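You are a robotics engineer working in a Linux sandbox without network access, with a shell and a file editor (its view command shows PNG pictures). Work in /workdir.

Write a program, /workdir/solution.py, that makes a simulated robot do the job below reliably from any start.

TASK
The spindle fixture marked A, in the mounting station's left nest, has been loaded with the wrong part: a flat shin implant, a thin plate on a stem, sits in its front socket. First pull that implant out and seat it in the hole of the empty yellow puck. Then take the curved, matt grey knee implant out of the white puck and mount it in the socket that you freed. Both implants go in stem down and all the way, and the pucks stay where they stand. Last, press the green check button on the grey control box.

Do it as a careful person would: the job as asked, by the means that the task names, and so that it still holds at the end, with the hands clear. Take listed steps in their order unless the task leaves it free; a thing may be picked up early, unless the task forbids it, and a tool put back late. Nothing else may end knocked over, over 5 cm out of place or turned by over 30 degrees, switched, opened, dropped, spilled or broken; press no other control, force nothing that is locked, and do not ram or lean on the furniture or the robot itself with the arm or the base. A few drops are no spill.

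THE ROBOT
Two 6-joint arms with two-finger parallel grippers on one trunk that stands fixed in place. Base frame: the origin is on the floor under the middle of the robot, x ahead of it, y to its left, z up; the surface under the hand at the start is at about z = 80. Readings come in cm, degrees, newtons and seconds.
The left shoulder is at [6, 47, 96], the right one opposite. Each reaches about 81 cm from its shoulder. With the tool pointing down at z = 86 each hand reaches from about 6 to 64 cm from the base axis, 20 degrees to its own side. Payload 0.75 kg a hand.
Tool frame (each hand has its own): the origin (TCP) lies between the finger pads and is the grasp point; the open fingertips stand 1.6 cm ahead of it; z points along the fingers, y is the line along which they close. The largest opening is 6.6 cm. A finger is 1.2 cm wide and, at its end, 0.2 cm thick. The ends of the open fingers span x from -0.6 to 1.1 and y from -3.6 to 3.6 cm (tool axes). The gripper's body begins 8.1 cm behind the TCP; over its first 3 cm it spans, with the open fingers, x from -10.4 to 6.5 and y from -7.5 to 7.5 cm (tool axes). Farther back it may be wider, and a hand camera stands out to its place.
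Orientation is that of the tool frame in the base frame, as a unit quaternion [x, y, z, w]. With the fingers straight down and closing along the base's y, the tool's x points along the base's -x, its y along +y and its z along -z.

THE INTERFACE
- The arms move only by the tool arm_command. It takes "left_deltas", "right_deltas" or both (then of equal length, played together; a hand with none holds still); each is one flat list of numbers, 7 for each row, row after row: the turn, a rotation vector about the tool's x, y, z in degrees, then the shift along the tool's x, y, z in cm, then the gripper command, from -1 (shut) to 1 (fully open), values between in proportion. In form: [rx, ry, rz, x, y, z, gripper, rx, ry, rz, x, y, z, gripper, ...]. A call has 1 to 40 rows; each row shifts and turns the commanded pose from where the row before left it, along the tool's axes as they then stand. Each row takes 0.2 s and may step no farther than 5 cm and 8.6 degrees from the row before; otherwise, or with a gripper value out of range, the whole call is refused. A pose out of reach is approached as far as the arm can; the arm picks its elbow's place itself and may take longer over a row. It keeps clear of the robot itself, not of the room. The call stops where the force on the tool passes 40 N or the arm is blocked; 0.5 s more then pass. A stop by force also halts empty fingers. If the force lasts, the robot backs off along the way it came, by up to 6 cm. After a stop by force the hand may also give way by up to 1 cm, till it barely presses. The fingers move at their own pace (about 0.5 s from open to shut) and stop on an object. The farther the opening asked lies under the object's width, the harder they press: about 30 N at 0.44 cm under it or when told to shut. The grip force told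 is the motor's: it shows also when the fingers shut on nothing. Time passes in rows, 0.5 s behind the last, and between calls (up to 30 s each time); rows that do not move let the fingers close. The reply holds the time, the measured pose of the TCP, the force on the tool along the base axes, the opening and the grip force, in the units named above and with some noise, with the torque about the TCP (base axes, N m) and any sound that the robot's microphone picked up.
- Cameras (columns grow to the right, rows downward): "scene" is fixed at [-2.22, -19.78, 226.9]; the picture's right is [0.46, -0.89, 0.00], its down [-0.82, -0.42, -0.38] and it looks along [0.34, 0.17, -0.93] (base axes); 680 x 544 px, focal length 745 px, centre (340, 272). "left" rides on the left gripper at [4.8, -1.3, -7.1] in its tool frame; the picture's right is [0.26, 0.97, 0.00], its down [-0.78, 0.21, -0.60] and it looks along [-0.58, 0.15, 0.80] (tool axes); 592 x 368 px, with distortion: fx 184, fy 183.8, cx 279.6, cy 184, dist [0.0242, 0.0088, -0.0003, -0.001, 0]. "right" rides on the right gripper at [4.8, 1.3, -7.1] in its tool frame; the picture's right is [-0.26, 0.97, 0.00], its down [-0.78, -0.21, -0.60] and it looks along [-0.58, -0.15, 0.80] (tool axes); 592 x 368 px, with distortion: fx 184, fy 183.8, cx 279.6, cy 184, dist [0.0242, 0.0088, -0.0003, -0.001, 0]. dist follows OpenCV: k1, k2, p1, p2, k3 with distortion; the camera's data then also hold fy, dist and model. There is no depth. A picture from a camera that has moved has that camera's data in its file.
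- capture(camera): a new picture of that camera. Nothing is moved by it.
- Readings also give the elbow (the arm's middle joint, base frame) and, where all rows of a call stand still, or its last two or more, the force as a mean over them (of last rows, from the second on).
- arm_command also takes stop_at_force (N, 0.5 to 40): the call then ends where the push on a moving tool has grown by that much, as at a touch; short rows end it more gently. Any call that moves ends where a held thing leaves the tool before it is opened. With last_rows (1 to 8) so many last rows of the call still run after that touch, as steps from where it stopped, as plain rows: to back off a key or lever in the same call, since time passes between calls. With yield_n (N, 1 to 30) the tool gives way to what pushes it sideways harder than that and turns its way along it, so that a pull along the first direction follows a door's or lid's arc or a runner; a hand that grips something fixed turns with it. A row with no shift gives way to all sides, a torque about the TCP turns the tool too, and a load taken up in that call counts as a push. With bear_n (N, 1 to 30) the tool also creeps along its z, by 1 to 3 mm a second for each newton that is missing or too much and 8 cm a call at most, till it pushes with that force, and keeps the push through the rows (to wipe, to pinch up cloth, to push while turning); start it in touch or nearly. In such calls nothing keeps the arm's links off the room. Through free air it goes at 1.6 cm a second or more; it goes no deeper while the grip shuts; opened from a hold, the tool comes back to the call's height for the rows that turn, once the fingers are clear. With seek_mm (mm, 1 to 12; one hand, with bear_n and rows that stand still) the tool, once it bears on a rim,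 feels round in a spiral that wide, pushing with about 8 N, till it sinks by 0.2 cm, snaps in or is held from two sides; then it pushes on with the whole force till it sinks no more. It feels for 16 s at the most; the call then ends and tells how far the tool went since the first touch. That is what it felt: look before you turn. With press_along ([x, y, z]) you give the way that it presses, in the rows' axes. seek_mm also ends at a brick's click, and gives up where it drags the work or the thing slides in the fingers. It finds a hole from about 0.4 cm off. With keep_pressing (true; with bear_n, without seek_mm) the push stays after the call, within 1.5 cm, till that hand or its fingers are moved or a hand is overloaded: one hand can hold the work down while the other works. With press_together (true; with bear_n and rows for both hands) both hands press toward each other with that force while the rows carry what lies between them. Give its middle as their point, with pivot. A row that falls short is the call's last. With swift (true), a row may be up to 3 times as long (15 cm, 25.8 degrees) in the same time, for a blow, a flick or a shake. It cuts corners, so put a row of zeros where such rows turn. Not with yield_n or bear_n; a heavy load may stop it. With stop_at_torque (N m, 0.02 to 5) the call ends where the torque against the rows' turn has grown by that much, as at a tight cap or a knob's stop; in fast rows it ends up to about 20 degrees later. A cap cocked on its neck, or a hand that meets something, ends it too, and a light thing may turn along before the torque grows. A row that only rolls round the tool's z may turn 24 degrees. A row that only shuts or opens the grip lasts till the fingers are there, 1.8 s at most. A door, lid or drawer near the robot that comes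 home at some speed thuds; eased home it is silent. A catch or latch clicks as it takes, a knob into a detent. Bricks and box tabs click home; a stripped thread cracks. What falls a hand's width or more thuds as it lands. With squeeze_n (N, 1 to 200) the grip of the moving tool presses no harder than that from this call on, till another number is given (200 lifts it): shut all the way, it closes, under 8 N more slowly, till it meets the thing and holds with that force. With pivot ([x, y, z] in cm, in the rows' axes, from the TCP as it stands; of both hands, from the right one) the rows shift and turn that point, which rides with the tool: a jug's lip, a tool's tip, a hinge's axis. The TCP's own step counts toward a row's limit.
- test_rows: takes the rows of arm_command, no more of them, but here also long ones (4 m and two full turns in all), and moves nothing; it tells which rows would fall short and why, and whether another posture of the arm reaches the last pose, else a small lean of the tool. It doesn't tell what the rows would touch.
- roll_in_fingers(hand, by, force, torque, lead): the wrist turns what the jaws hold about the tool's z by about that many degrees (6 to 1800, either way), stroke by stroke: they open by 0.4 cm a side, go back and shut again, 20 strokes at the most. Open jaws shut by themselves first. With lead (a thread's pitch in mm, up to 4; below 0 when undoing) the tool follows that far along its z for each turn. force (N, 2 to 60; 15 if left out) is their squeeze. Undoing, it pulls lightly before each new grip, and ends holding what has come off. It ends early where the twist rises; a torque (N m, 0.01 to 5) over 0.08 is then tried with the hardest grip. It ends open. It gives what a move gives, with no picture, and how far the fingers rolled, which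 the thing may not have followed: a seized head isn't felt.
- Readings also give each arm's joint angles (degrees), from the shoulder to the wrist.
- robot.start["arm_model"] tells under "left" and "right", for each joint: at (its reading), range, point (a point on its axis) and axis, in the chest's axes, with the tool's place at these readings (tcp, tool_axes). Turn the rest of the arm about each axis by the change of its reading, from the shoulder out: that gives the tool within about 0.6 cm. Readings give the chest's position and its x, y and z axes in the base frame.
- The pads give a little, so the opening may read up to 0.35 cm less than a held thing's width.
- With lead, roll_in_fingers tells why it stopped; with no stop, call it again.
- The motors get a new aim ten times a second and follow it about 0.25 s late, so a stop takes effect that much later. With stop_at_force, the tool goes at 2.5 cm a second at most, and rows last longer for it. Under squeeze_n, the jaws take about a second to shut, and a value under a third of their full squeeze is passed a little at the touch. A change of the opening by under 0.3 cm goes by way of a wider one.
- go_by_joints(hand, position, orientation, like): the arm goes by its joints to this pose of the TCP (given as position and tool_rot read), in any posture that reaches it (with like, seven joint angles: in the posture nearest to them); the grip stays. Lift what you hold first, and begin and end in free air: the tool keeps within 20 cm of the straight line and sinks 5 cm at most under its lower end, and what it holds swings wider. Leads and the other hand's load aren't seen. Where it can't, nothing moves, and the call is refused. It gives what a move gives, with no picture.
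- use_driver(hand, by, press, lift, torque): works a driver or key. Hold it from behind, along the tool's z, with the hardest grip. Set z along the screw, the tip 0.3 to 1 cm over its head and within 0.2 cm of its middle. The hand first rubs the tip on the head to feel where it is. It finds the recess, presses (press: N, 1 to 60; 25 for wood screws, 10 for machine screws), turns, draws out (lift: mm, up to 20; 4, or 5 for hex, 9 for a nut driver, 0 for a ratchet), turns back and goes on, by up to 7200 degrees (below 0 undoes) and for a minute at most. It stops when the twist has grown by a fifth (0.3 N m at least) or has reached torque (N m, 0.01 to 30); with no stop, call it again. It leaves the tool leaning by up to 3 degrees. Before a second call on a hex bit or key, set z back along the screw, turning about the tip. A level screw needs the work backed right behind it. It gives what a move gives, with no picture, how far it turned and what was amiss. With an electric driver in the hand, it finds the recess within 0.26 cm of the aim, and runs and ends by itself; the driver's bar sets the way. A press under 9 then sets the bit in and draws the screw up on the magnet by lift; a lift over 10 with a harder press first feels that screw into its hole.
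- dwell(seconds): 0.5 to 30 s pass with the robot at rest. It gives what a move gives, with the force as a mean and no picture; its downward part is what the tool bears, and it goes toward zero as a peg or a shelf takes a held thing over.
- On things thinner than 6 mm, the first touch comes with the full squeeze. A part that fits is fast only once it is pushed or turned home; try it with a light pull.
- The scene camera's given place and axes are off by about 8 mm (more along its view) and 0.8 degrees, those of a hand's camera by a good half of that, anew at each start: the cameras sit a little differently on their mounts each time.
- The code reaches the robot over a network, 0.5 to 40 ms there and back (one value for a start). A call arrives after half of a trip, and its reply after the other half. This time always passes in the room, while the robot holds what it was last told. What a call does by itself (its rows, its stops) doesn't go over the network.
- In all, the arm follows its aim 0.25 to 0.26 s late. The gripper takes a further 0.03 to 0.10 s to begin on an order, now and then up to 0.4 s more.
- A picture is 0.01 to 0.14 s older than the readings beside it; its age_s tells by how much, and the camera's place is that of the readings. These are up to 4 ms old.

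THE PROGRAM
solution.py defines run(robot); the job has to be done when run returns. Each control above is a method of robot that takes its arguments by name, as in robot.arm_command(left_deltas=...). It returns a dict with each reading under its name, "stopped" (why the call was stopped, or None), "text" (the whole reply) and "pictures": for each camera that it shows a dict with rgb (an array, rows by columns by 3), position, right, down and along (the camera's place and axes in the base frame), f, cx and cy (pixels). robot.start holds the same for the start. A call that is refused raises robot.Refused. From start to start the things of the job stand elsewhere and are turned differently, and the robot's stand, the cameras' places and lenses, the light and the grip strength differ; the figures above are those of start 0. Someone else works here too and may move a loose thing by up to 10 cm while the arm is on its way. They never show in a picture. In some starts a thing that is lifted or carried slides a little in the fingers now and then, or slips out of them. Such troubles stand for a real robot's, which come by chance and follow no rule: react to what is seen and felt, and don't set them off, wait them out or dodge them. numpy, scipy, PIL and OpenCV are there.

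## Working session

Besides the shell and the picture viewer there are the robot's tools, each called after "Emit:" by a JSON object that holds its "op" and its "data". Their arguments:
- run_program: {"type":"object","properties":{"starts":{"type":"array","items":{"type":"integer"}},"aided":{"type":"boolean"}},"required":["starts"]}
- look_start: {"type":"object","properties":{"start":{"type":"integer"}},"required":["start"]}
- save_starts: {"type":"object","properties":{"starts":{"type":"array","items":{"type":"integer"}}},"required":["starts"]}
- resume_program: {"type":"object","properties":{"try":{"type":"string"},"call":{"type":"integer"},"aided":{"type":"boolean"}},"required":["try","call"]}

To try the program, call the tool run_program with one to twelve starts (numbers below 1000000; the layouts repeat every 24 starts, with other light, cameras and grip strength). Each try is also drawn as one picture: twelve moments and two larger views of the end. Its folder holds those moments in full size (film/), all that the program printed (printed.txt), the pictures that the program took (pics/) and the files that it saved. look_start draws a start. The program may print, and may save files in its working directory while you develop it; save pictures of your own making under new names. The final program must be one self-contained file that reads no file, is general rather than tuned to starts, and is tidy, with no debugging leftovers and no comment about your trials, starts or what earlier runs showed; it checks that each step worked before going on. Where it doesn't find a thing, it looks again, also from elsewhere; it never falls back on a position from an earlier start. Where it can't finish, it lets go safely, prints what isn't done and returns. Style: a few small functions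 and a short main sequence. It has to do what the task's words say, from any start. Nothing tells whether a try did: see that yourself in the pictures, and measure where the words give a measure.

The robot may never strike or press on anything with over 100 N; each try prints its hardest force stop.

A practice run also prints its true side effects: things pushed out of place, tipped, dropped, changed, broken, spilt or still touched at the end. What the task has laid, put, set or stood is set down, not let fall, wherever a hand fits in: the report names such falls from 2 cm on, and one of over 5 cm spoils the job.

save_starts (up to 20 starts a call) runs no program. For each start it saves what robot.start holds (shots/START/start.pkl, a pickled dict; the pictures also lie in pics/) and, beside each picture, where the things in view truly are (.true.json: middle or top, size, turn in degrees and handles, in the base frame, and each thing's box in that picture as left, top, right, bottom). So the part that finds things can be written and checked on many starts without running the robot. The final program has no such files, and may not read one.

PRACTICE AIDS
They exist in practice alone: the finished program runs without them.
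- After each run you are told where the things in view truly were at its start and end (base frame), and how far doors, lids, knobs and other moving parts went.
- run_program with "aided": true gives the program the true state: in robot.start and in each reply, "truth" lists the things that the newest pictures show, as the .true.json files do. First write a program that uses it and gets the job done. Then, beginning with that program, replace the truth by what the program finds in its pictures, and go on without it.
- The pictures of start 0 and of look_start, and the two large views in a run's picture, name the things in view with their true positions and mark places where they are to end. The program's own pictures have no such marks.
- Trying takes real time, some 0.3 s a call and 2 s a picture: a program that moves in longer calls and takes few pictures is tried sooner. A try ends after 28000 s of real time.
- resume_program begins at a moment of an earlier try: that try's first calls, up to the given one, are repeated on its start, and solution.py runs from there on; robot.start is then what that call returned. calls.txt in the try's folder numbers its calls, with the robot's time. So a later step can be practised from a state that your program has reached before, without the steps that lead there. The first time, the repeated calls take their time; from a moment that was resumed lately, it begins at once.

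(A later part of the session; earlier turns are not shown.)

```bash
cd /workdir && ls && wc -l vis.py models.py arm.py task.py solution.py && cat task.py
```

```text
__pycache__
an1.py
an2.py
an3.py
an4.py
an5.py
an6.py
an7.py
an8.py
an9.py
arm.py
arm_v27.py
arm_v33.py
ba.py
build.py
dbg.py
dev.py
devlib.py
devtail.py
ev1.py
ev2.py
ev3.py
exp.py
geo0.py
geo1.py
geo2.py
geo3.py
geo4.py
geo5.py
geo6.py
geo7.py
geo8.py
hook.py
hook_moved.py
hook_peck.py
hook_slip.py
hook_swing.py
hv.py
hv2.py
ik.py
ik2.py
kback.py
kev.py
kev2.py
kfit.py
kseq.py
kview.py
mine
mk.sh
models.py
pfit.py
pics
rep.py
runs
seq.py
sev.py
shots
sol_final_v1.py
solution.py
sseq.py
start0
state_at.py
t1.py
t2.py
t28.py
t29.py
t3.py
t30.py
t31.py
t32.py
t33.py
task.py
task_exp.py
task_exp2.py
task_exp3.py
task_exp4.py
task_exp5.py
task_v17.py
task_v2.py
task_v21.py
task_v23.py
task_v25.py
task_v27.py
task_v30.py
task_v33.py
tr.py
util.py
vis.py
wide.py
z2.py
z3.py
zoom.py
  264 vis.py
   66 models.py
  202 arm.py
  451 task.py
  963 solution.py
 1946 total


YELLOW, GREEN = [[1, 0, -1], [0, 1, -1]], [[-1, 1, 0], [0, 1, -1]]
NEAR, FAR = [0.35, 0.35, 0.35, 0.6, 0.6, 0.6], [1.3, 1.3, 1.3, 1.2, 1.2, 1.2]
TABLE = 80.0


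class Shin:
    """Pinched flat by its plate, from the front.

    It counts as seen where a picture has more than the share shown of its edges.
    grasp and review are poses of the hand; the implant may slide and turn round pinch, to within play of one of slides.
    It is measured with its tip at the places in showing, drawn across the hole along sweep, and pushed in by depth."""
    name, parts, shown = 'shin implant', SHIN, 0.45
    width, height, depth = 0.53, 5.23, 1.8
    grasp = pose([-0.2, 0, 4.965]) @ heading(0, 0, -90) @ pose([-1.7, 0, -1.6])
    review = heading(0, 30, -90, [0, 0, 1]) @ pose([-2.5, 0, -8])
    pinch, play = pose([-0.6, 1.3, 4.965]), [0.4, 0.5, 0.05, 0.6, 0.6, 6]
    slides = [pose(), pose([0.8, 0, 0])]
    entry, showing = [-3, 0, 8], [[-2.5, 0, 4.5], [0, 1, 4], [0, 0, 2.5]]
    sweep, overshoot = np.array([1.0, 0, 0]), 0.35


class Knee:
    """Pinched across its width, from the front. The other hand can hold it by the stem, from behind."""
    name, parts, shown = 'knee implant', KNEE, 0.58
    width, height, depth = 5.65, 7.55, 2.8
    grasp = pose([0, 0, 4.9]) @ heading(0, 20) @ pose([0.2, 0, -2.0])
    stem_grasp = pose([0.5, 0, 1.5]) @ heading(180, 15)
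    review = pose([-7, 0, 0]) @ SEATED @ grasp
    pinch, play = pose([-2.15, 0, 5.95]), [0.3, 0.1, 0.3, 1.2, 3.2, 2]
    slides = [pose([0, 0, -before], [0, swing, 0]) @ pose([0, 0, -after])
              for before, after in ((0.3, 0), (1.3, 0), (0, 1.3)) for swing in range(-21, 90, 12)]
    entry, showing = [-17.5, -2, 8], [[-10, -7.5, 6], [-8, -6, 5.5], [-7, -5, 4]]
    sweep, overshoot = np.array([0, 1.0, 0]), 0.8


def check_grip(hand):
    if hand.load and not hand.holds():
        raise Unfinished(f'the {hand.load.name} has slipped out of the fingers')


class Holder:
    """A puck, the fixture or the control box, with the implant that stands in it at the start.

    area: x from, x to, y from, y to and z of where to look for it. yaw: the direction from which it is loaded."""

    def __init__(self, name, shape, area, tint=None, load=None):
        self.name, self.shape, self.area, self.tint, self.load = name, shape, area, tint, load
        self.pose, self.yaw = None, 0

    @property
    def parts(self):
        return self.shape + (moved(self.load.parts, SEATED) if self.load else [])

    def places(self, step):
        x0, x1, y0, y1, z = self.area
        x, y = np.meshgrid(np.arange(x0, x1, step), np.arange(y0, y1, step))
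        return np.dstack([x, y, np.full(x.shape, z)])

    def find_in(self, view):
        if not self.tint:
            guesses = [pose(place) for place in self.places(12).reshape(-1, 3)]
            return search(view, self.parts, guesses, [3, 3, 0.3, 0.1, 0.1, 0.3], 3000)
        drop, radius = (2.1, 4.6) if self.shape is PUCK else (0, 1.3)
        guess = pose([0, 0, drop]) @ coloured_spot(view, self.tint, self.places(0.25) - [0, 0, drop], radius)
        return search(view, self.parts, [guess], [0.6, 0.6, 0.3, 0.1, 0.1, 0.3])

    def spot(self, views):
        """Find it roughly, anywhere in its area, in whichever picture shows it best."""
        T, share = max((self.find_in(view) for view in views), key=lambda fit: fit[1])
        self.pose = T if share > 0.45 else None
        say('spot', self.name, T[:3, 3], round(share, 2))  #D

    def track(self, hand, spreads=(NEAR, FAR), hidden=None):
        """Look from the hand, and place it by that picture. hidden: parts and pose of what stands in front of it."""
        check_grip(hand)
        view = hand.look()
        hidden = (hand.load.parts, hand.pose @ hand.held) if hand.load else hidden
        clear = view.copy().cover(*hidden) if hidden else view
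        for spread in spreads:
            T, share = search(clear, self.parts, [self.pose], spread, 3000 if spread is NEAR else 12000)
            note(clear, self.parts, T, share, self.name)  #D
            if share > 0.6:
                break
        if share < 0.55:
            raise Lost(f'the {self.name} is not to be seen')
        self.pose = hand.straighten(view, np.degrees(np.cross(T[:3, 2], UP)) if self.shape is PUCK else -turn_of(T)) @ T
        redo(view, hand, self.pose @ inv(T))  #D
        if not self.load:
            self.pose = pose(self.pose[:3, 3])
        return view


class HandedKnee:
    """The knee implant in the other hand, near an expected pose."""
    MIDDLE = pose([0, 0, 4.5])

    def __init__(self, expected):
        self.expected = self.pose = expected

    def track(self, hand):
        view, guesses = hand.look(), [self.expected @ self.MIDDLE, self.pose @ self.MIDDLE]
        T, share = search(view, moved(KNEE, inv(self.MIDDLE)), guesses, [0.8, 0.8, 0.8, 2, 4.5, 2], 25000)
        note(view, KNEE, T @ inv(self.MIDDLE), share, 'handed')  #D
        if share > 0.4:
            self.pose = T @ inv(self.MIDDLE)


def close_in(hand, thing, place):
    """Go along the fingers to this place at the thing, and look again after each step."""
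    for back, within in ((6, 1.0), (3.2, 0.25), (1.5, 0.25), (0, 0.25)):
        goal = place @ pose([0, 0, -back])
        for _ in range(4):
            hand.move(thing.pose @ goal, step=1.5)
            thing.track(hand)
            state(hand, f'approach {back}', thing.pose @ goal)  #D
            if np.linalg.norm(difference(hand.pose, thing.pose @ goal)[:3]) < within:
                break


def take(hand, holder, vantage):
    """Grip the holder's implant and pull it straight up out of its hole."""
    implant = holder.load
    hand.move(holder.pose @ vantage, step=3)
    holder.track(hand, [FAR[:5] + [3 if holder.shape is PUCK else 1.2]])
    hand.set_gap(implant.width + 2.1)
    close_in(hand, holder, SEATED @ implant.grasp)
    hand.grip(implant, implant.grasp, implant.width)
    start = hand.pose
    for height in (1.5, 3.5, 5):
        if hand.holds():
            hand.move(pose([0, 0, height]) @ start, step=0.6, touching=height > 4)
            hand.look()
            state(hand, 'lift', pose([0, 0, height]) @ start)  #D
    if not hand.holds():
        hand.set_gap(implant.width + 2.1)
        raise Lost(f'the {implant.name} does not come out of the {holder.name}')
    holder.load = None


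def swing_in(hand):
    """By how many degrees the knee implant has swung between the fingers since it was gripped."""
    return turn_of(Knee.grasp @ hand.held)[1]


def regrip(hand, helper):
    """The helper holds the knee implant by the stem while the hand grips it anew."""
    say('REGRIP', swing_in(hand))  #D
    before, between = hand.pose, heading(45, 55, 0, [42, -15, 106])
    meeting = pose([37, -4, 103], [0, 0, 90]) @ pose(turn=[0, swing_in(hand) / 2, 0]) @ inv(hand.held)
    for goal in (between, meeting, meeting):
        hand.move(goal, step=3)
        hand.look()
    check_grip(hand)
    expected = hand.pose @ hand.held
    helper.move(expected @ Knee.stem_grasp @ pose([0, 0, -10]), step=3)
    knee = HandedKnee(expected)
    knee.track(helper)
    close_in(helper, knee, Knee.stem_grasp)
    helper.grip(Knee, Knee.stem_grasp, 1.15)
    state(helper, 'stem gripped')  #D
    if helper.holds():
        for _ in range(3):
            hand.set_gap(OPEN)
            hand.retreat(7)
            close_in(hand, HandedKnee(expected), Knee.grasp)
            hand.grip(Knee, Knee.grasp, Knee.width)
            if hand.holds():
                break
        else:
            raise Unfinished('the knee implant cannot be gripped anew')
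    helper.set_gap(OPEN)
    helper.retreat(8)
    helper.move(helper.home, step=3)
    for goal in (between, before):
        hand.move(goal, step=3)
        hand.look()


class Insertion:
    """Puts an implant into a holder's hole. Places are those of the stem's tip, from the mouth, in axes turned by yaw."""
    LEAN = 12

    def __init__(self, hand, implant, holder):
        self.hand, self.implant, self.holder = hand, implant, holder
        self.round_pinch = moved(implant.parts, inv(implant.pinch))

    @property
    def mouth(self):
        return self.holder.pose @ pose(turn=[0, 0, self.holder.yaw])

    @property
    def tip(self):
        return (inv(self.mouth) @ self.hand.pose @ self.hand.held)[:3, 3]

    @property
    def swung(self):
        return self.implant is Knee and not -7 < swing_in(self.hand) < 13

    def go(self, *places, lean=0, step=1.0):
        goals = [self.mouth @ pose(place, lean * np.cross(UP, self.implant.sweep)) @ inv(self.hand.held) for place in places]
        self.hand.move(*goals, step=step, touching=places[-1][2] < 0)

    def guide(self, *places, lean=0, step=0.5):
        self.go(*places, lean=lean, step=step)
        place = places[-1]  #D
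        view = self.holder.track(self.hand)
        state(self.hand, f'put {np.round(place, 2)} tip {self.tip} {turn_of(inv(self.mouth) @ self.hand.pose @ self.hand.held).round(1)}')  #D
        LOG[-1].update(place=place, tip=self.hand.pose @ self.hand.held, hole=self.holder.pose, yaw=self.holder.yaw, name=self.implant.name)  #D
        return view

    def measure(self):
        """Find how it lies in the hand, as what stands still while the background moves."""
        hand, implant, views = self.hand, self.implant, []
        for place in implant.showing:
            self.go(place, step=2)
            views.append(hand.look() if self.holder.shape is FIXTURE else self.holder.track(hand, [FAR]))
        check_grip(hand)
        stack = views[-1].copy([view.rgb for view in views])
        gripped = hand.pose @ inv(implant.grasp) @ implant.pinch
        T, _ = search(stack, self.round_pinch, [gripped @ slide for slide in implant.slides], implant.play, 3000)
        share = _  #D
        hand.held = inv(hand.pose) @ T @ inv(implant.pinch)
        say('MEASURE', implant.name, (inv(gripped) @ T)[:3, 3], turn_of(inv(gripped) @ T).round(1), 'tip', (implant.grasp @ hand.held)[:3, 3], round(share, 2), hand.gap)  #D
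        note(views[-1], implant.parts, hand.pose @ hand.held, share, implant.name)  #D

    def follows_slide(self, view):
        """If it has slid in the fingers since it was measured, place it anew; False where that won't do."""
        hand, pinch = self.hand, self.implant.pinch
        before = hand.pose @ hand.held @ pinch
        T, share = search(view, self.round_pinch, [before], self.implant.play)
        if share < 0.18 + refine(view, self.round_pinch, before, np.divide(NEAR, 5), (2, 2))[1]:
            return True
        hand.held = inv(hand.pose) @ T @ inv(pinch)
        say('SLID', self.implant.name, (inv(before) @ T)[:3, 3], turn_of(inv(before) @ T).round(1), round(share, 2))  #D
        return share > 0.6 and not self.swung

    def lines_up(self, place):
        """Hover with the leaning stem just over this place."""
        for height in (1.5, 0.6, 0.6, 0.6, 0.6):
            if not self.follows_slide(self.guide(place + height * UP, lean=self.LEAN, step=1 if height > 1 else 0.5)):
                return False
            if height < 1 and np.linalg.norm((self.tip - place)[:2]) < 0.2:
                break
        return True

    def height_in_hole(self, view):
        """How far above the hole's bottom the picture shows the implant; None if it does not show it in the hole."""
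        guesses = [self.mouth @ pose([0, 0, height - DEPTH]) for height in (0.1, 0.9)]
        T, share = search(view.copy().cover(MOUTH, self.mouth), self.implant.parts, guesses, [0.04, 0.04, 0.2, 1.2, 1.2, 5])
        say('SEEN', self.implant.name, difference(self.mouth @ SEATED, T), round(share, 2))  #D
        note(view, self.implant.parts, T, share, self.implant.name)  #D
        return (T - self.mouth)[2, 3] + DEPTH if share > self.implant.shown else None

    def enters(self, aside):
        """Lean the stem, draw its low edge across the hole till it drops in, stand it up and push it down."""
        implant = self.implant
        middle = aside * np.cross(UP, implant.sweep)
        start = middle - 0.35 * implant.sweep
        if not self.lines_up(start):
            return False
        self.guide(start - 0.45 * UP, middle + implant.overshoot * implant.sweep - 0.6 * UP, lean=self.LEAN, step=0.2)
        self.guide(-0.9 * UP)
        if self.tip[2] > -0.45:
            return False
        return self.height_in_hole(self.guide(-implant.depth * UP)) is not None and self.tip[2] < 0.8 - implant.depth

    def put_in(self, helper):
        self.go(self.implant.entry, step=2)
        self.hand.look()
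        for aside in (0, 0, 0, 0.2, -0.2) * 2 + (0, 0.3, -0.3) * 2:
            self.measure()
            if self.swung:
                regrip(self.hand, helper)
                continue
            if self.holder.shape is FIXTURE:
                self.go([-3, 0, 2.4])
                self.holder.track(self.hand, [FAR])
            if self.enters(aside):
                self.hand.set_gap(self.implant.width + 3.5)
                return self.hand.retreat(4.3)
            self.hand.lift(max(2.3 - self.tip[2], 0.5), 0.6)
        raise Unfinished(f'the {self.implant.name} does not go into the {self.holder.name}')

    def push_home(self):
        fingertips_on_top = pose([0, 0, self.implant.height - DEPTH], turn_of(self.implant.review)) @ pose([-0.4, 0, -1.6])
        self.hand.set_gap(0)
        for height in (3, -0.4, 3):
            self.hand.move(self.mouth @ pose([0, 0, height]) @ fingertips_on_top, step=0.8, touching=height < 0)
            state(self.hand, f'push home {height}')  #D
        self.hand.set_gap(OPEN)

    def check(self):
        """See that it stands all the way in, if need be from other places; where it stands too high, push it down."""
        for aside in (0, 2, -2, 0):
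            self.hand.move(self.mouth @ pose([0, aside, 0]) @ self.implant.review)
            height = self.height_in_hole(self.holder.track(self.hand, [FAR], (self.implant.parts, self.mouth @ SEATED)))
            if height is not None:
                if height < 0.45:
                    return
                self.push_home()
        raise Unfinished(f'the {self.implant.name} is not seen seated in the {self.holder.name}')


def free_yaw(hand, puck, other):
    """The direction from which the hand reaches the puck with most room to spare, and keeps clear of the other one."""
    for spare, yaw in product((1, 0, -1), sorted(range(-70, 30, 5), key=lambda yaw: abs(yaw + 32))):
        goal = puck.pose @ pose([0, 0, -Shin.depth - spare], [0, 0, yaw]) @ inv(hand.held)
        body = apply(goal, [[x, 0, z] for x in (-10.4, -5, 0, 6.5) for z in (-8, -13, -19)])
        clear = other.pose is None or np.linalg.norm(body - other.pose[:3, 3], axis=1).min() > 7.5
        if clear and hand.can_reach(pose([0, 0, 13]) @ goal, goal, goal @ pose([0, 0, -4.3 - spare])):
            say('yaw', yaw, spare)  #D
            return yaw
    raise Lost(f'the {puck.name} is out of reach')


def withdraw(hand, holder):
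    """Take the hand, and what it holds, away from the holder."""
    if holder.shape is not FIXTURE:
        return hand.lift(max(0, 102 - hand.pose[2, 3]), 1)
    if hand.holds() and holder.pose is not None:
        hand.lift(np.clip(2.3 + (holder.pose - hand.pose @ hand.held)[2, 3], 0, 5), 0.6)
    hand.retreat(10)


def lay_down(hand, pucks):
    """Lay what the hand holds on the table, well away from the pucks."""
    taken = [puck.pose[:2, 3] for puck in pucks if puck.pose is not None]
    free = [(38, y) for y in range(-60, 30, 5) if all(np.linalg.norm(place - (38, y)) > 13 for place in taken)]
    place = min(free, key=lambda place: abs(place[1] - hand.pose[1, 3]))
    along = hand.pose[:3, 2]
    above = pose(turn=unit(np.cross(UP, along)) * (80 + np.degrees(np.arcsin(along[2])))) @ hand.pose
    above[:3, 3] = *place, 100
    hand.move(above)
    hand.look()
    lowest = min(apply(hand.pose @ hand.held, part.points)[:, 2].min() for part in hand.load.parts)
    hand.move(pose([0, 0, TABLE - 0.2 - lowest]) @ hand.pose, step=0.6, touching=True)


class Job:
    """The hands, the things and the steps of the job."""

    def __init__(self, robot):
        self.robot, self.right, self.left = robot, Hand(robot, 'right'), Hand(robot, 'left')
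        self.fixture = Holder('fixture', FIXTURE, (60, 80, -40, 5, 105.6), load=Shin)
        self.yellow = Holder('yellow puck', PUCK, (24, 70, -65, 10, 84.6), YELLOW)
        self.white = Holder('white puck', PUCK, (36, 62, -40, 15, 84.6), load=Knee)
        self.panel = Holder('control box', PANEL, (40, 80, 0, 70, 87.4), GREEN)
        view = scene_view(robot)
        for holder in (self.fixture, self.yellow, self.white, self.panel):
            self.spot(holder, [view.copy()])
        for hand in (self.right, self.left):
            hand.find_fingers()
            hand.look()

    def spot(self, holder, views):
        if holder is self.white and self.yellow.pose is not None:
            views = [view.cover(PUCK, self.yellow.pose) for view in views]
        holder.spot(views)

    def persist(self, step, hand, holder):
        """Do a step at a holder. While that is not found, swing the arm elsewhere and search its whole area again."""
        for swing in (10, -15, 35, None):
            try:
                if holder.pose is None:
                    raise Lost(f'the {holder.name} is not to be found')
                return step()
            except Lost as trouble:
                say('LOST', trouble)  #D
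                if swing is None or self.left.load:
                    raise
            withdraw(hand, holder)
            views = [hand.look()]
            hand.swing(swing if hand is self.right else -swing)
            self.spot(holder, views + [hand.look(), scene_view(self.robot)])

    def pull_shin(self):
        self.right.move(self.fixture.pose @ heading(0, 30, 0, [-18, -3, 8]), step=3)
        take(self.right, self.fixture, heading(0, 0, -90, [-11, -1.5, 4]))
        self.right.move(pose([-10, 0, 1]) @ self.right.pose)

    def seat_shin(self):
        insertion = Insertion(self.right, Shin, self.yellow)
        if self.right.load:
            self.yellow.yaw = free_yaw(self.right, self.yellow, self.white)
            insertion.put_in(self.left)
        insertion.check()
        self.right.lift(8)
        self.right.set_gap(OPEN)

    def take_knee(self):
        take(self.right, self.white, heading(0, 55, 0, [-6, 0, 11.5]))
        self.right.lift(12)

    def mount_knee(self):
        self.fixture.yaw = 10
        insertion = Insertion(self.right, Knee, self.fixture)
        if self.right.load:
            insertion.put_in(self.left)
        insertion.check()
        self.right.move(heading(10, 45, 0, [28, -58, 112]), step=3)

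    def press_button(self):
        def over(height):
            return self.panel.pose @ pose([0, 0, height]) @ heading(0, 60) @ pose([-0.4, 0, -1.6])

        hand = self.left
        hand.set_gap(0)
        hand.move(over(8) @ pose([0, 0, -3]), step=3)
        self.panel.track(hand, [FAR])
        for depth in (1.5, 2, 2.5):
            for height in (4, 2, 0.8):
                hand.move(over(height), step=0.5 if height < 2 else 1.5)
                self.panel.track(hand)
                state(hand, f'press {height}', over(height))  #D
            hand.move(over(-depth), step=0.5, touching=True)
            clicked = 'click' in hand.reply['text']
            hand.move(over(4), step=1.5)
            if clicked:
                return hand.move(hand.home, step=3)
        raise Unfinished('the check button does not click')

    def let_go(self, holder):
        """Lay down what is still held and take the hands clear, an empty one first."""
        for hand in sorted((self.right, self.left), key=Hand.holds):
            with suppress(Unfinished, self.robot.Refused):
                if hand.holds():
                    withdraw(hand, holder)
                    lay_down(hand, (self.yellow, self.white))
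                hand.set_gap(OPEN)
                hand.retreat(8)


def run(robot):
    robot = Spy(robot)  #D
    job = Job(robot)
    steps = [('pull the shin implant out of the fixture', job.pull_shin, job.right, job.fixture),
             ('seat the shin implant in the yellow puck', job.seat_shin, job.right, job.yellow),
             ('take the knee implant out of the white puck', job.take_knee, job.right, job.white),
             ('mount the knee implant in the fixture', job.mount_knee, job.right, job.fixture),
             ('press the check button', job.press_button, job.left, job.panel)]
    steps = hook(job, steps)  #D
    for done, (_, step, hand, holder) in enumerate(steps):
        try:
            job.persist(step, hand, holder)
        except (Unfinished, robot.Refused) as trouble:
            say('UNFINISHED', trouble); hand.look()  #D
            job.let_go(holder)
            print(f'Stopped: {trouble}. Not done:', '; '.join(name for name, *_ in steps[done:]))
            return
```

```bash
cd /workdir && cat arm.py && cat build.py mk.sh
```

```text
def heading(yaw, pitch, roll=0.0, position=(0, 0, 0)):
    """Tool pose that points along yaw and down by pitch; with no roll, its camera hangs underneath."""
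    T = pose(position)
    T[:3, :3] = Rotation.from_euler('ZYX', [yaw, pitch, roll], degrees=True).as_matrix() @ [[0, 0, 1], [0, 1, 0], [-1, 0, 0]]
    return T


def difference(A, B):
    """Shift and turn from pose A to pose B, along the base axes."""
    return np.r_[B[:3, 3] - A[:3, 3], turn_of(B @ inv(A))]


class Unfinished(Exception):
    """A step cannot be done."""


class Lost(Unfinished):
    """Things are not as they were last seen; a new look may help."""


def capture(robot, camera):
    return View(robot.capture(camera=camera)['pictures'][camera])


def scene_view(robot):
    view = capture(robot, 'scene')
    eye = view.camera[:3, 3]
    view.camera = pose(eye, view.levelling_turn(1.0)) @ pose(-eye) @ view.camera
    return view


WRIST = np.array([0.0, 0.0, -20.0])
OPEN = 6.6


class Hand:
    """One arm and its gripper. Poses are those of the fingers where the hand's camera sees them.

    load is the implant that it holds, and held that implant's pose in the hand."""
    load = held = width = None

    def __init__(self, robot, side):
        self.robot, self.side, self.opening = robot, side, 1.0
        self.model, self.chest = robot.start['arm_model'][side], np.array(robot.start['chest position'])
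        self.joints = [i for i, axis in enumerate(self.model['axis']) if any(axis)]
        self.limits = np.array(self.model['range'])[self.joints].T
        self.bend = self.mount = self.looked_from = np.eye(4)
        self.read(robot.start)
        self.aim, self.home = self.q.copy(), self.pose
        # How far a joint's aim must lead it before friction lets it turn: backwards, forwards (degrees).
        self.lead = np.array([[-0.1, -2.1, -0.4, -0.1, -0.2, -0.1], [0.1, 0.0, 0.4, 0.1, 0.1, 0.1]])

    def read(self, reply):
        self.reply, self.gap = reply, reply[self.side + '_finger_gap']
        self.tool = pose(reply[self.side + '_position'], Rotation.from_quat(reply[self.side + '_tool_rot']).as_rotvec(degrees=True))
        self.q = self.inverse(self.tool, np.array(reply[self.side + '_joint angles'])[self.joints])[0]

    @property
    def pose(self):
        return self.tool @ self.bend

    def forward(self, q):
        """Tool pose at these joint angles, and its Jacobian."""
        T, axes, points = pose(self.chest), [], []
        for angle, i in zip(q, self.joints):
            axis, point = np.array(self.model['axis'][i]), np.array(self.model['point'][i])
            axes.append(T[:3, :3] @ axis)
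            points.append(apply(T, point))
            T = T @ pose(point, (angle - self.model['at'][i]) * unit(axis)) @ pose(-point)
        T = T @ pose(self.model['tcp'], Rotation.from_matrix(np.transpose(self.model['tool_axes'])).as_rotvec(degrees=True))
        return T, np.vstack([np.radians(np.cross(axes, T[:3, 3] - np.array(points))).T, np.transpose(axes)])

    def inverse(self, tool, q):
        """Joint angles near q for this tool pose, and whether they reach it."""
        for _ in range(25):
            T, J = self.forward(q)
            error = difference(T, tool)
            if np.abs(error).max() < 0.003:
                break
            step = np.linalg.solve(J.T @ J + 1e-4 * np.eye(6), J.T @ error)
            q = np.clip(q + step / max(1, np.abs(step).max() / 15), *self.limits)
        return q, np.abs(error).max() < 0.1

    def plan(self, goals, step):
        """Joint angles along straight ways from goal to goal; None if a part of them is out of reach."""
        q, path = self.q, []
        for goal in goals:
            begin = self.forward(q)[0]
            way = difference(begin, goal @ inv(self.bend))
            count = int(np.ceil(max(np.linalg.norm(way[:3]) / step, np.linalg.norm(way[3:]) / (2.2 * step), 1)))
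            for share in np.arange(1, count + 1) / count:
                T = pose(turn=share * way[3:]) @ begin
                T[:3, 3] = begin[:3, 3] + share * way[:3]
                q, reached = self.inverse(T, q)
                if not reached:
                    return None
                path.append(q)
        return path

    def rows(self, aims):
        poses = [self.forward(q)[0] for q in [self.aim] + aims]
        steps = [inv(a) @ b for a, b in zip(poses, poses[1:])]
        return {self.side + '_deltas': [float(v) for T in steps for v in (*turn_of(T), *T[:3, 3], self.opening)]}

    def aims(self, path):
        """Aims that take each joint's slack up before it turns, so that the hand keeps to the path; and the last turn."""
        aims, q, lead = [], self.q, np.clip(self.aim - self.q, *self.lead)
        for following in path:
            turn = (following - q) * (np.abs(following - q) > [0.03, 0.08, 0.08, 0.1, 0.1, 0.1])
            wanted = np.where(turn == 0, lead, np.where(turn > 0, self.lead[1], self.lead[0]))
            if np.abs(wanted - lead).max() > 0.5:
                aims += [q + wanted] * (2 if abs(wanted[1] - lead[1]) > 1 else 1)
            aims.append(following + wanted)
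            q, lead = following, wanted
        return aims, turn

    def can_reach(self, *goals):
        path = self.plan(goals, 3.5)
        return path is not None and 'fall short' not in self.robot.test_rows(**self.rows(self.aims(path)[0][-40:]))['text']

    def send(self, aims):
        """Command these joint angles one after another, with rows between where a step would be too long."""
        wanted, aims = aims, []
        for a, b in zip([self.aim] + wanted, wanted):
            way = difference(self.forward(a)[0], self.forward(b)[0])
            aims += list(np.linspace(a, b, 2 + int(max(np.linalg.norm(way[:3]) / 4.5, np.linalg.norm(way[3:]) / 7.5)))[1:])
        for first in range(0, len(aims), 40):
            self.read(self.robot.arm_command(**self.rows(aims[first:first + 40])))
            self.aim = aims[first:first + 40][-1]
            if self.reply['stopped']:
                self.aim = self.q.copy()
                return False
        return True

    def follow(self, path, touching=False):
        before, (aims, turn) = self.q, self.aims(path)
        done = self.send(aims + aims[-1:])
        CTRL.append(dict(side=self.side,before=before,want=path[-1],aim=self.aim,q=self.q,turn=turn,lead=self.lead.copy(),touching=touching,done=done,gap=self.gap,n=len(path)))  #D
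        if done and not touching:
            self.learn(np.sign(turn), np.abs(self.q - before) > 0.15)
        return done

    def learn(self, way, turned):
        """A joint at rest lies within its slack, and one that has just turned lies at the end of it."""
        trail = self.aim - self.q
        end = np.where(way > 0, self.lead[1], self.lead[0])
        self.lead += np.where((way != 0) & (turned | (way * (trail - end) > 0)), 0.5 * (trail - end), 0)

    def move(self, *goals, step=2.0, touching=False):
        """Go straight to each goal. The joints' friction alone can stop a call, so a free move gets slower further tries."""
        for pace in (step, step / 2, step / 3):
            path = self.plan(goals, pace)
            if path is None:
                raise Lost(f'a place is out of the {self.side} hand\'s reach')
            if self.follow(path, touching) or touching:
                return
        raise Lost(f'the {self.side} arm is blocked')

    def lift(self, by, step=2.0):
        self.move(pose([0, 0, by]) @ self.pose, step=step)

    def retreat(self, by):
        self.move(self.pose @ pose([0, 0, -by]), step=1.2)

    def swing(self, angle):
        """Turn the whole arm about its shoulder's upright axis, to this reading."""
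        self.follow([np.r_[a, self.q[1:]] for a in np.linspace(self.q[0], angle, 2 + int(abs(angle - self.q[0]) / 3))[1:]])

    def set_gap(self, gap):
        self.opening, self.load = min(2 * gap / OPEN - 1, 1), None
        self.send([self.aim] * 4)

    def grip(self, implant, grasp, width):
        self.set_gap(0)
        self.load, self.held, self.width = implant, inv(grasp), width

    def holds(self):
        return self.load is not None and self.width / 2 < self.gap < self.width + 0.6

    def look(self):
        """A picture from the hand. The station's straight edges in it tell how the hand is truly turned."""
        view = capture(self.robot, self.side)
        view.camera = self.pose @ self.mount @ inv(self.tool) @ view.camera
        view.cover(whole_fingers(self.gap), self.pose)
        doubt = min(1 + np.linalg.norm(difference(self.looked_from, self.tool)) / 10, 4)
        self.straighten(view, view.levelling_turn(doubt))
        self.looked_from = self.tool
        return view

    def straighten(self, view, turn):
        """The hand and its picture lie turned by this much more, round the wrist, than was thought."""
        before = self.pose
        self.bend = self.bend @ pose(WRIST, turn @ before[:3, :3]) @ pose(-WRIST)
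        view.camera = self.pose @ inv(before) @ view.camera
        return self.pose @ inv(before)

    def find_fingers(self):
        """Where the camera sits on the hand, from where it sees the fingertips."""
        T, _ = search(capture(self.robot, self.side), fingertips(self.gap), [self.tool], [0.55, 0.55, 0.55, 0.1, 0.1, 0.1], 8000)
        self.mount = pose(-(inv(self.tool) @ T)[:3, 3])
import re
head='''"""Moves the shin implant from fixture A to the yellow puck, mounts the knee implant in its place and presses check.

Things are found by fitting the edges of solid models to pictures. The arms' readings are corrected from the hand's
pictures and their friction is made up for joint by joint. Lengths are in cm and angles in degrees.
"""
'''
src=''.join(open(f).read().rstrip('\n')+'\n\n\n' for f in ('vis.py','models.py','arm.py','task.py'))
src=''.join(l for l in src.splitlines(True) if not l.rstrip().endswith('#D'))
src=re.sub(r'\n{4,}','\n\n\n',src).rstrip('\n')+'\n'
open('solution.py','w').write(head+src)
for w in ('say(','note(','state(','LOG','CTRL','hook','Spy','truth','open(','redo('):
    if w in src: print('LEFT',w)
print(len(src.splitlines()),'lines; longest',max(map(len,src.splitlines())))
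cat vis.py models.py arm.py dev.py ${1:-hook.py} task.py devtail.py > solution.py
```

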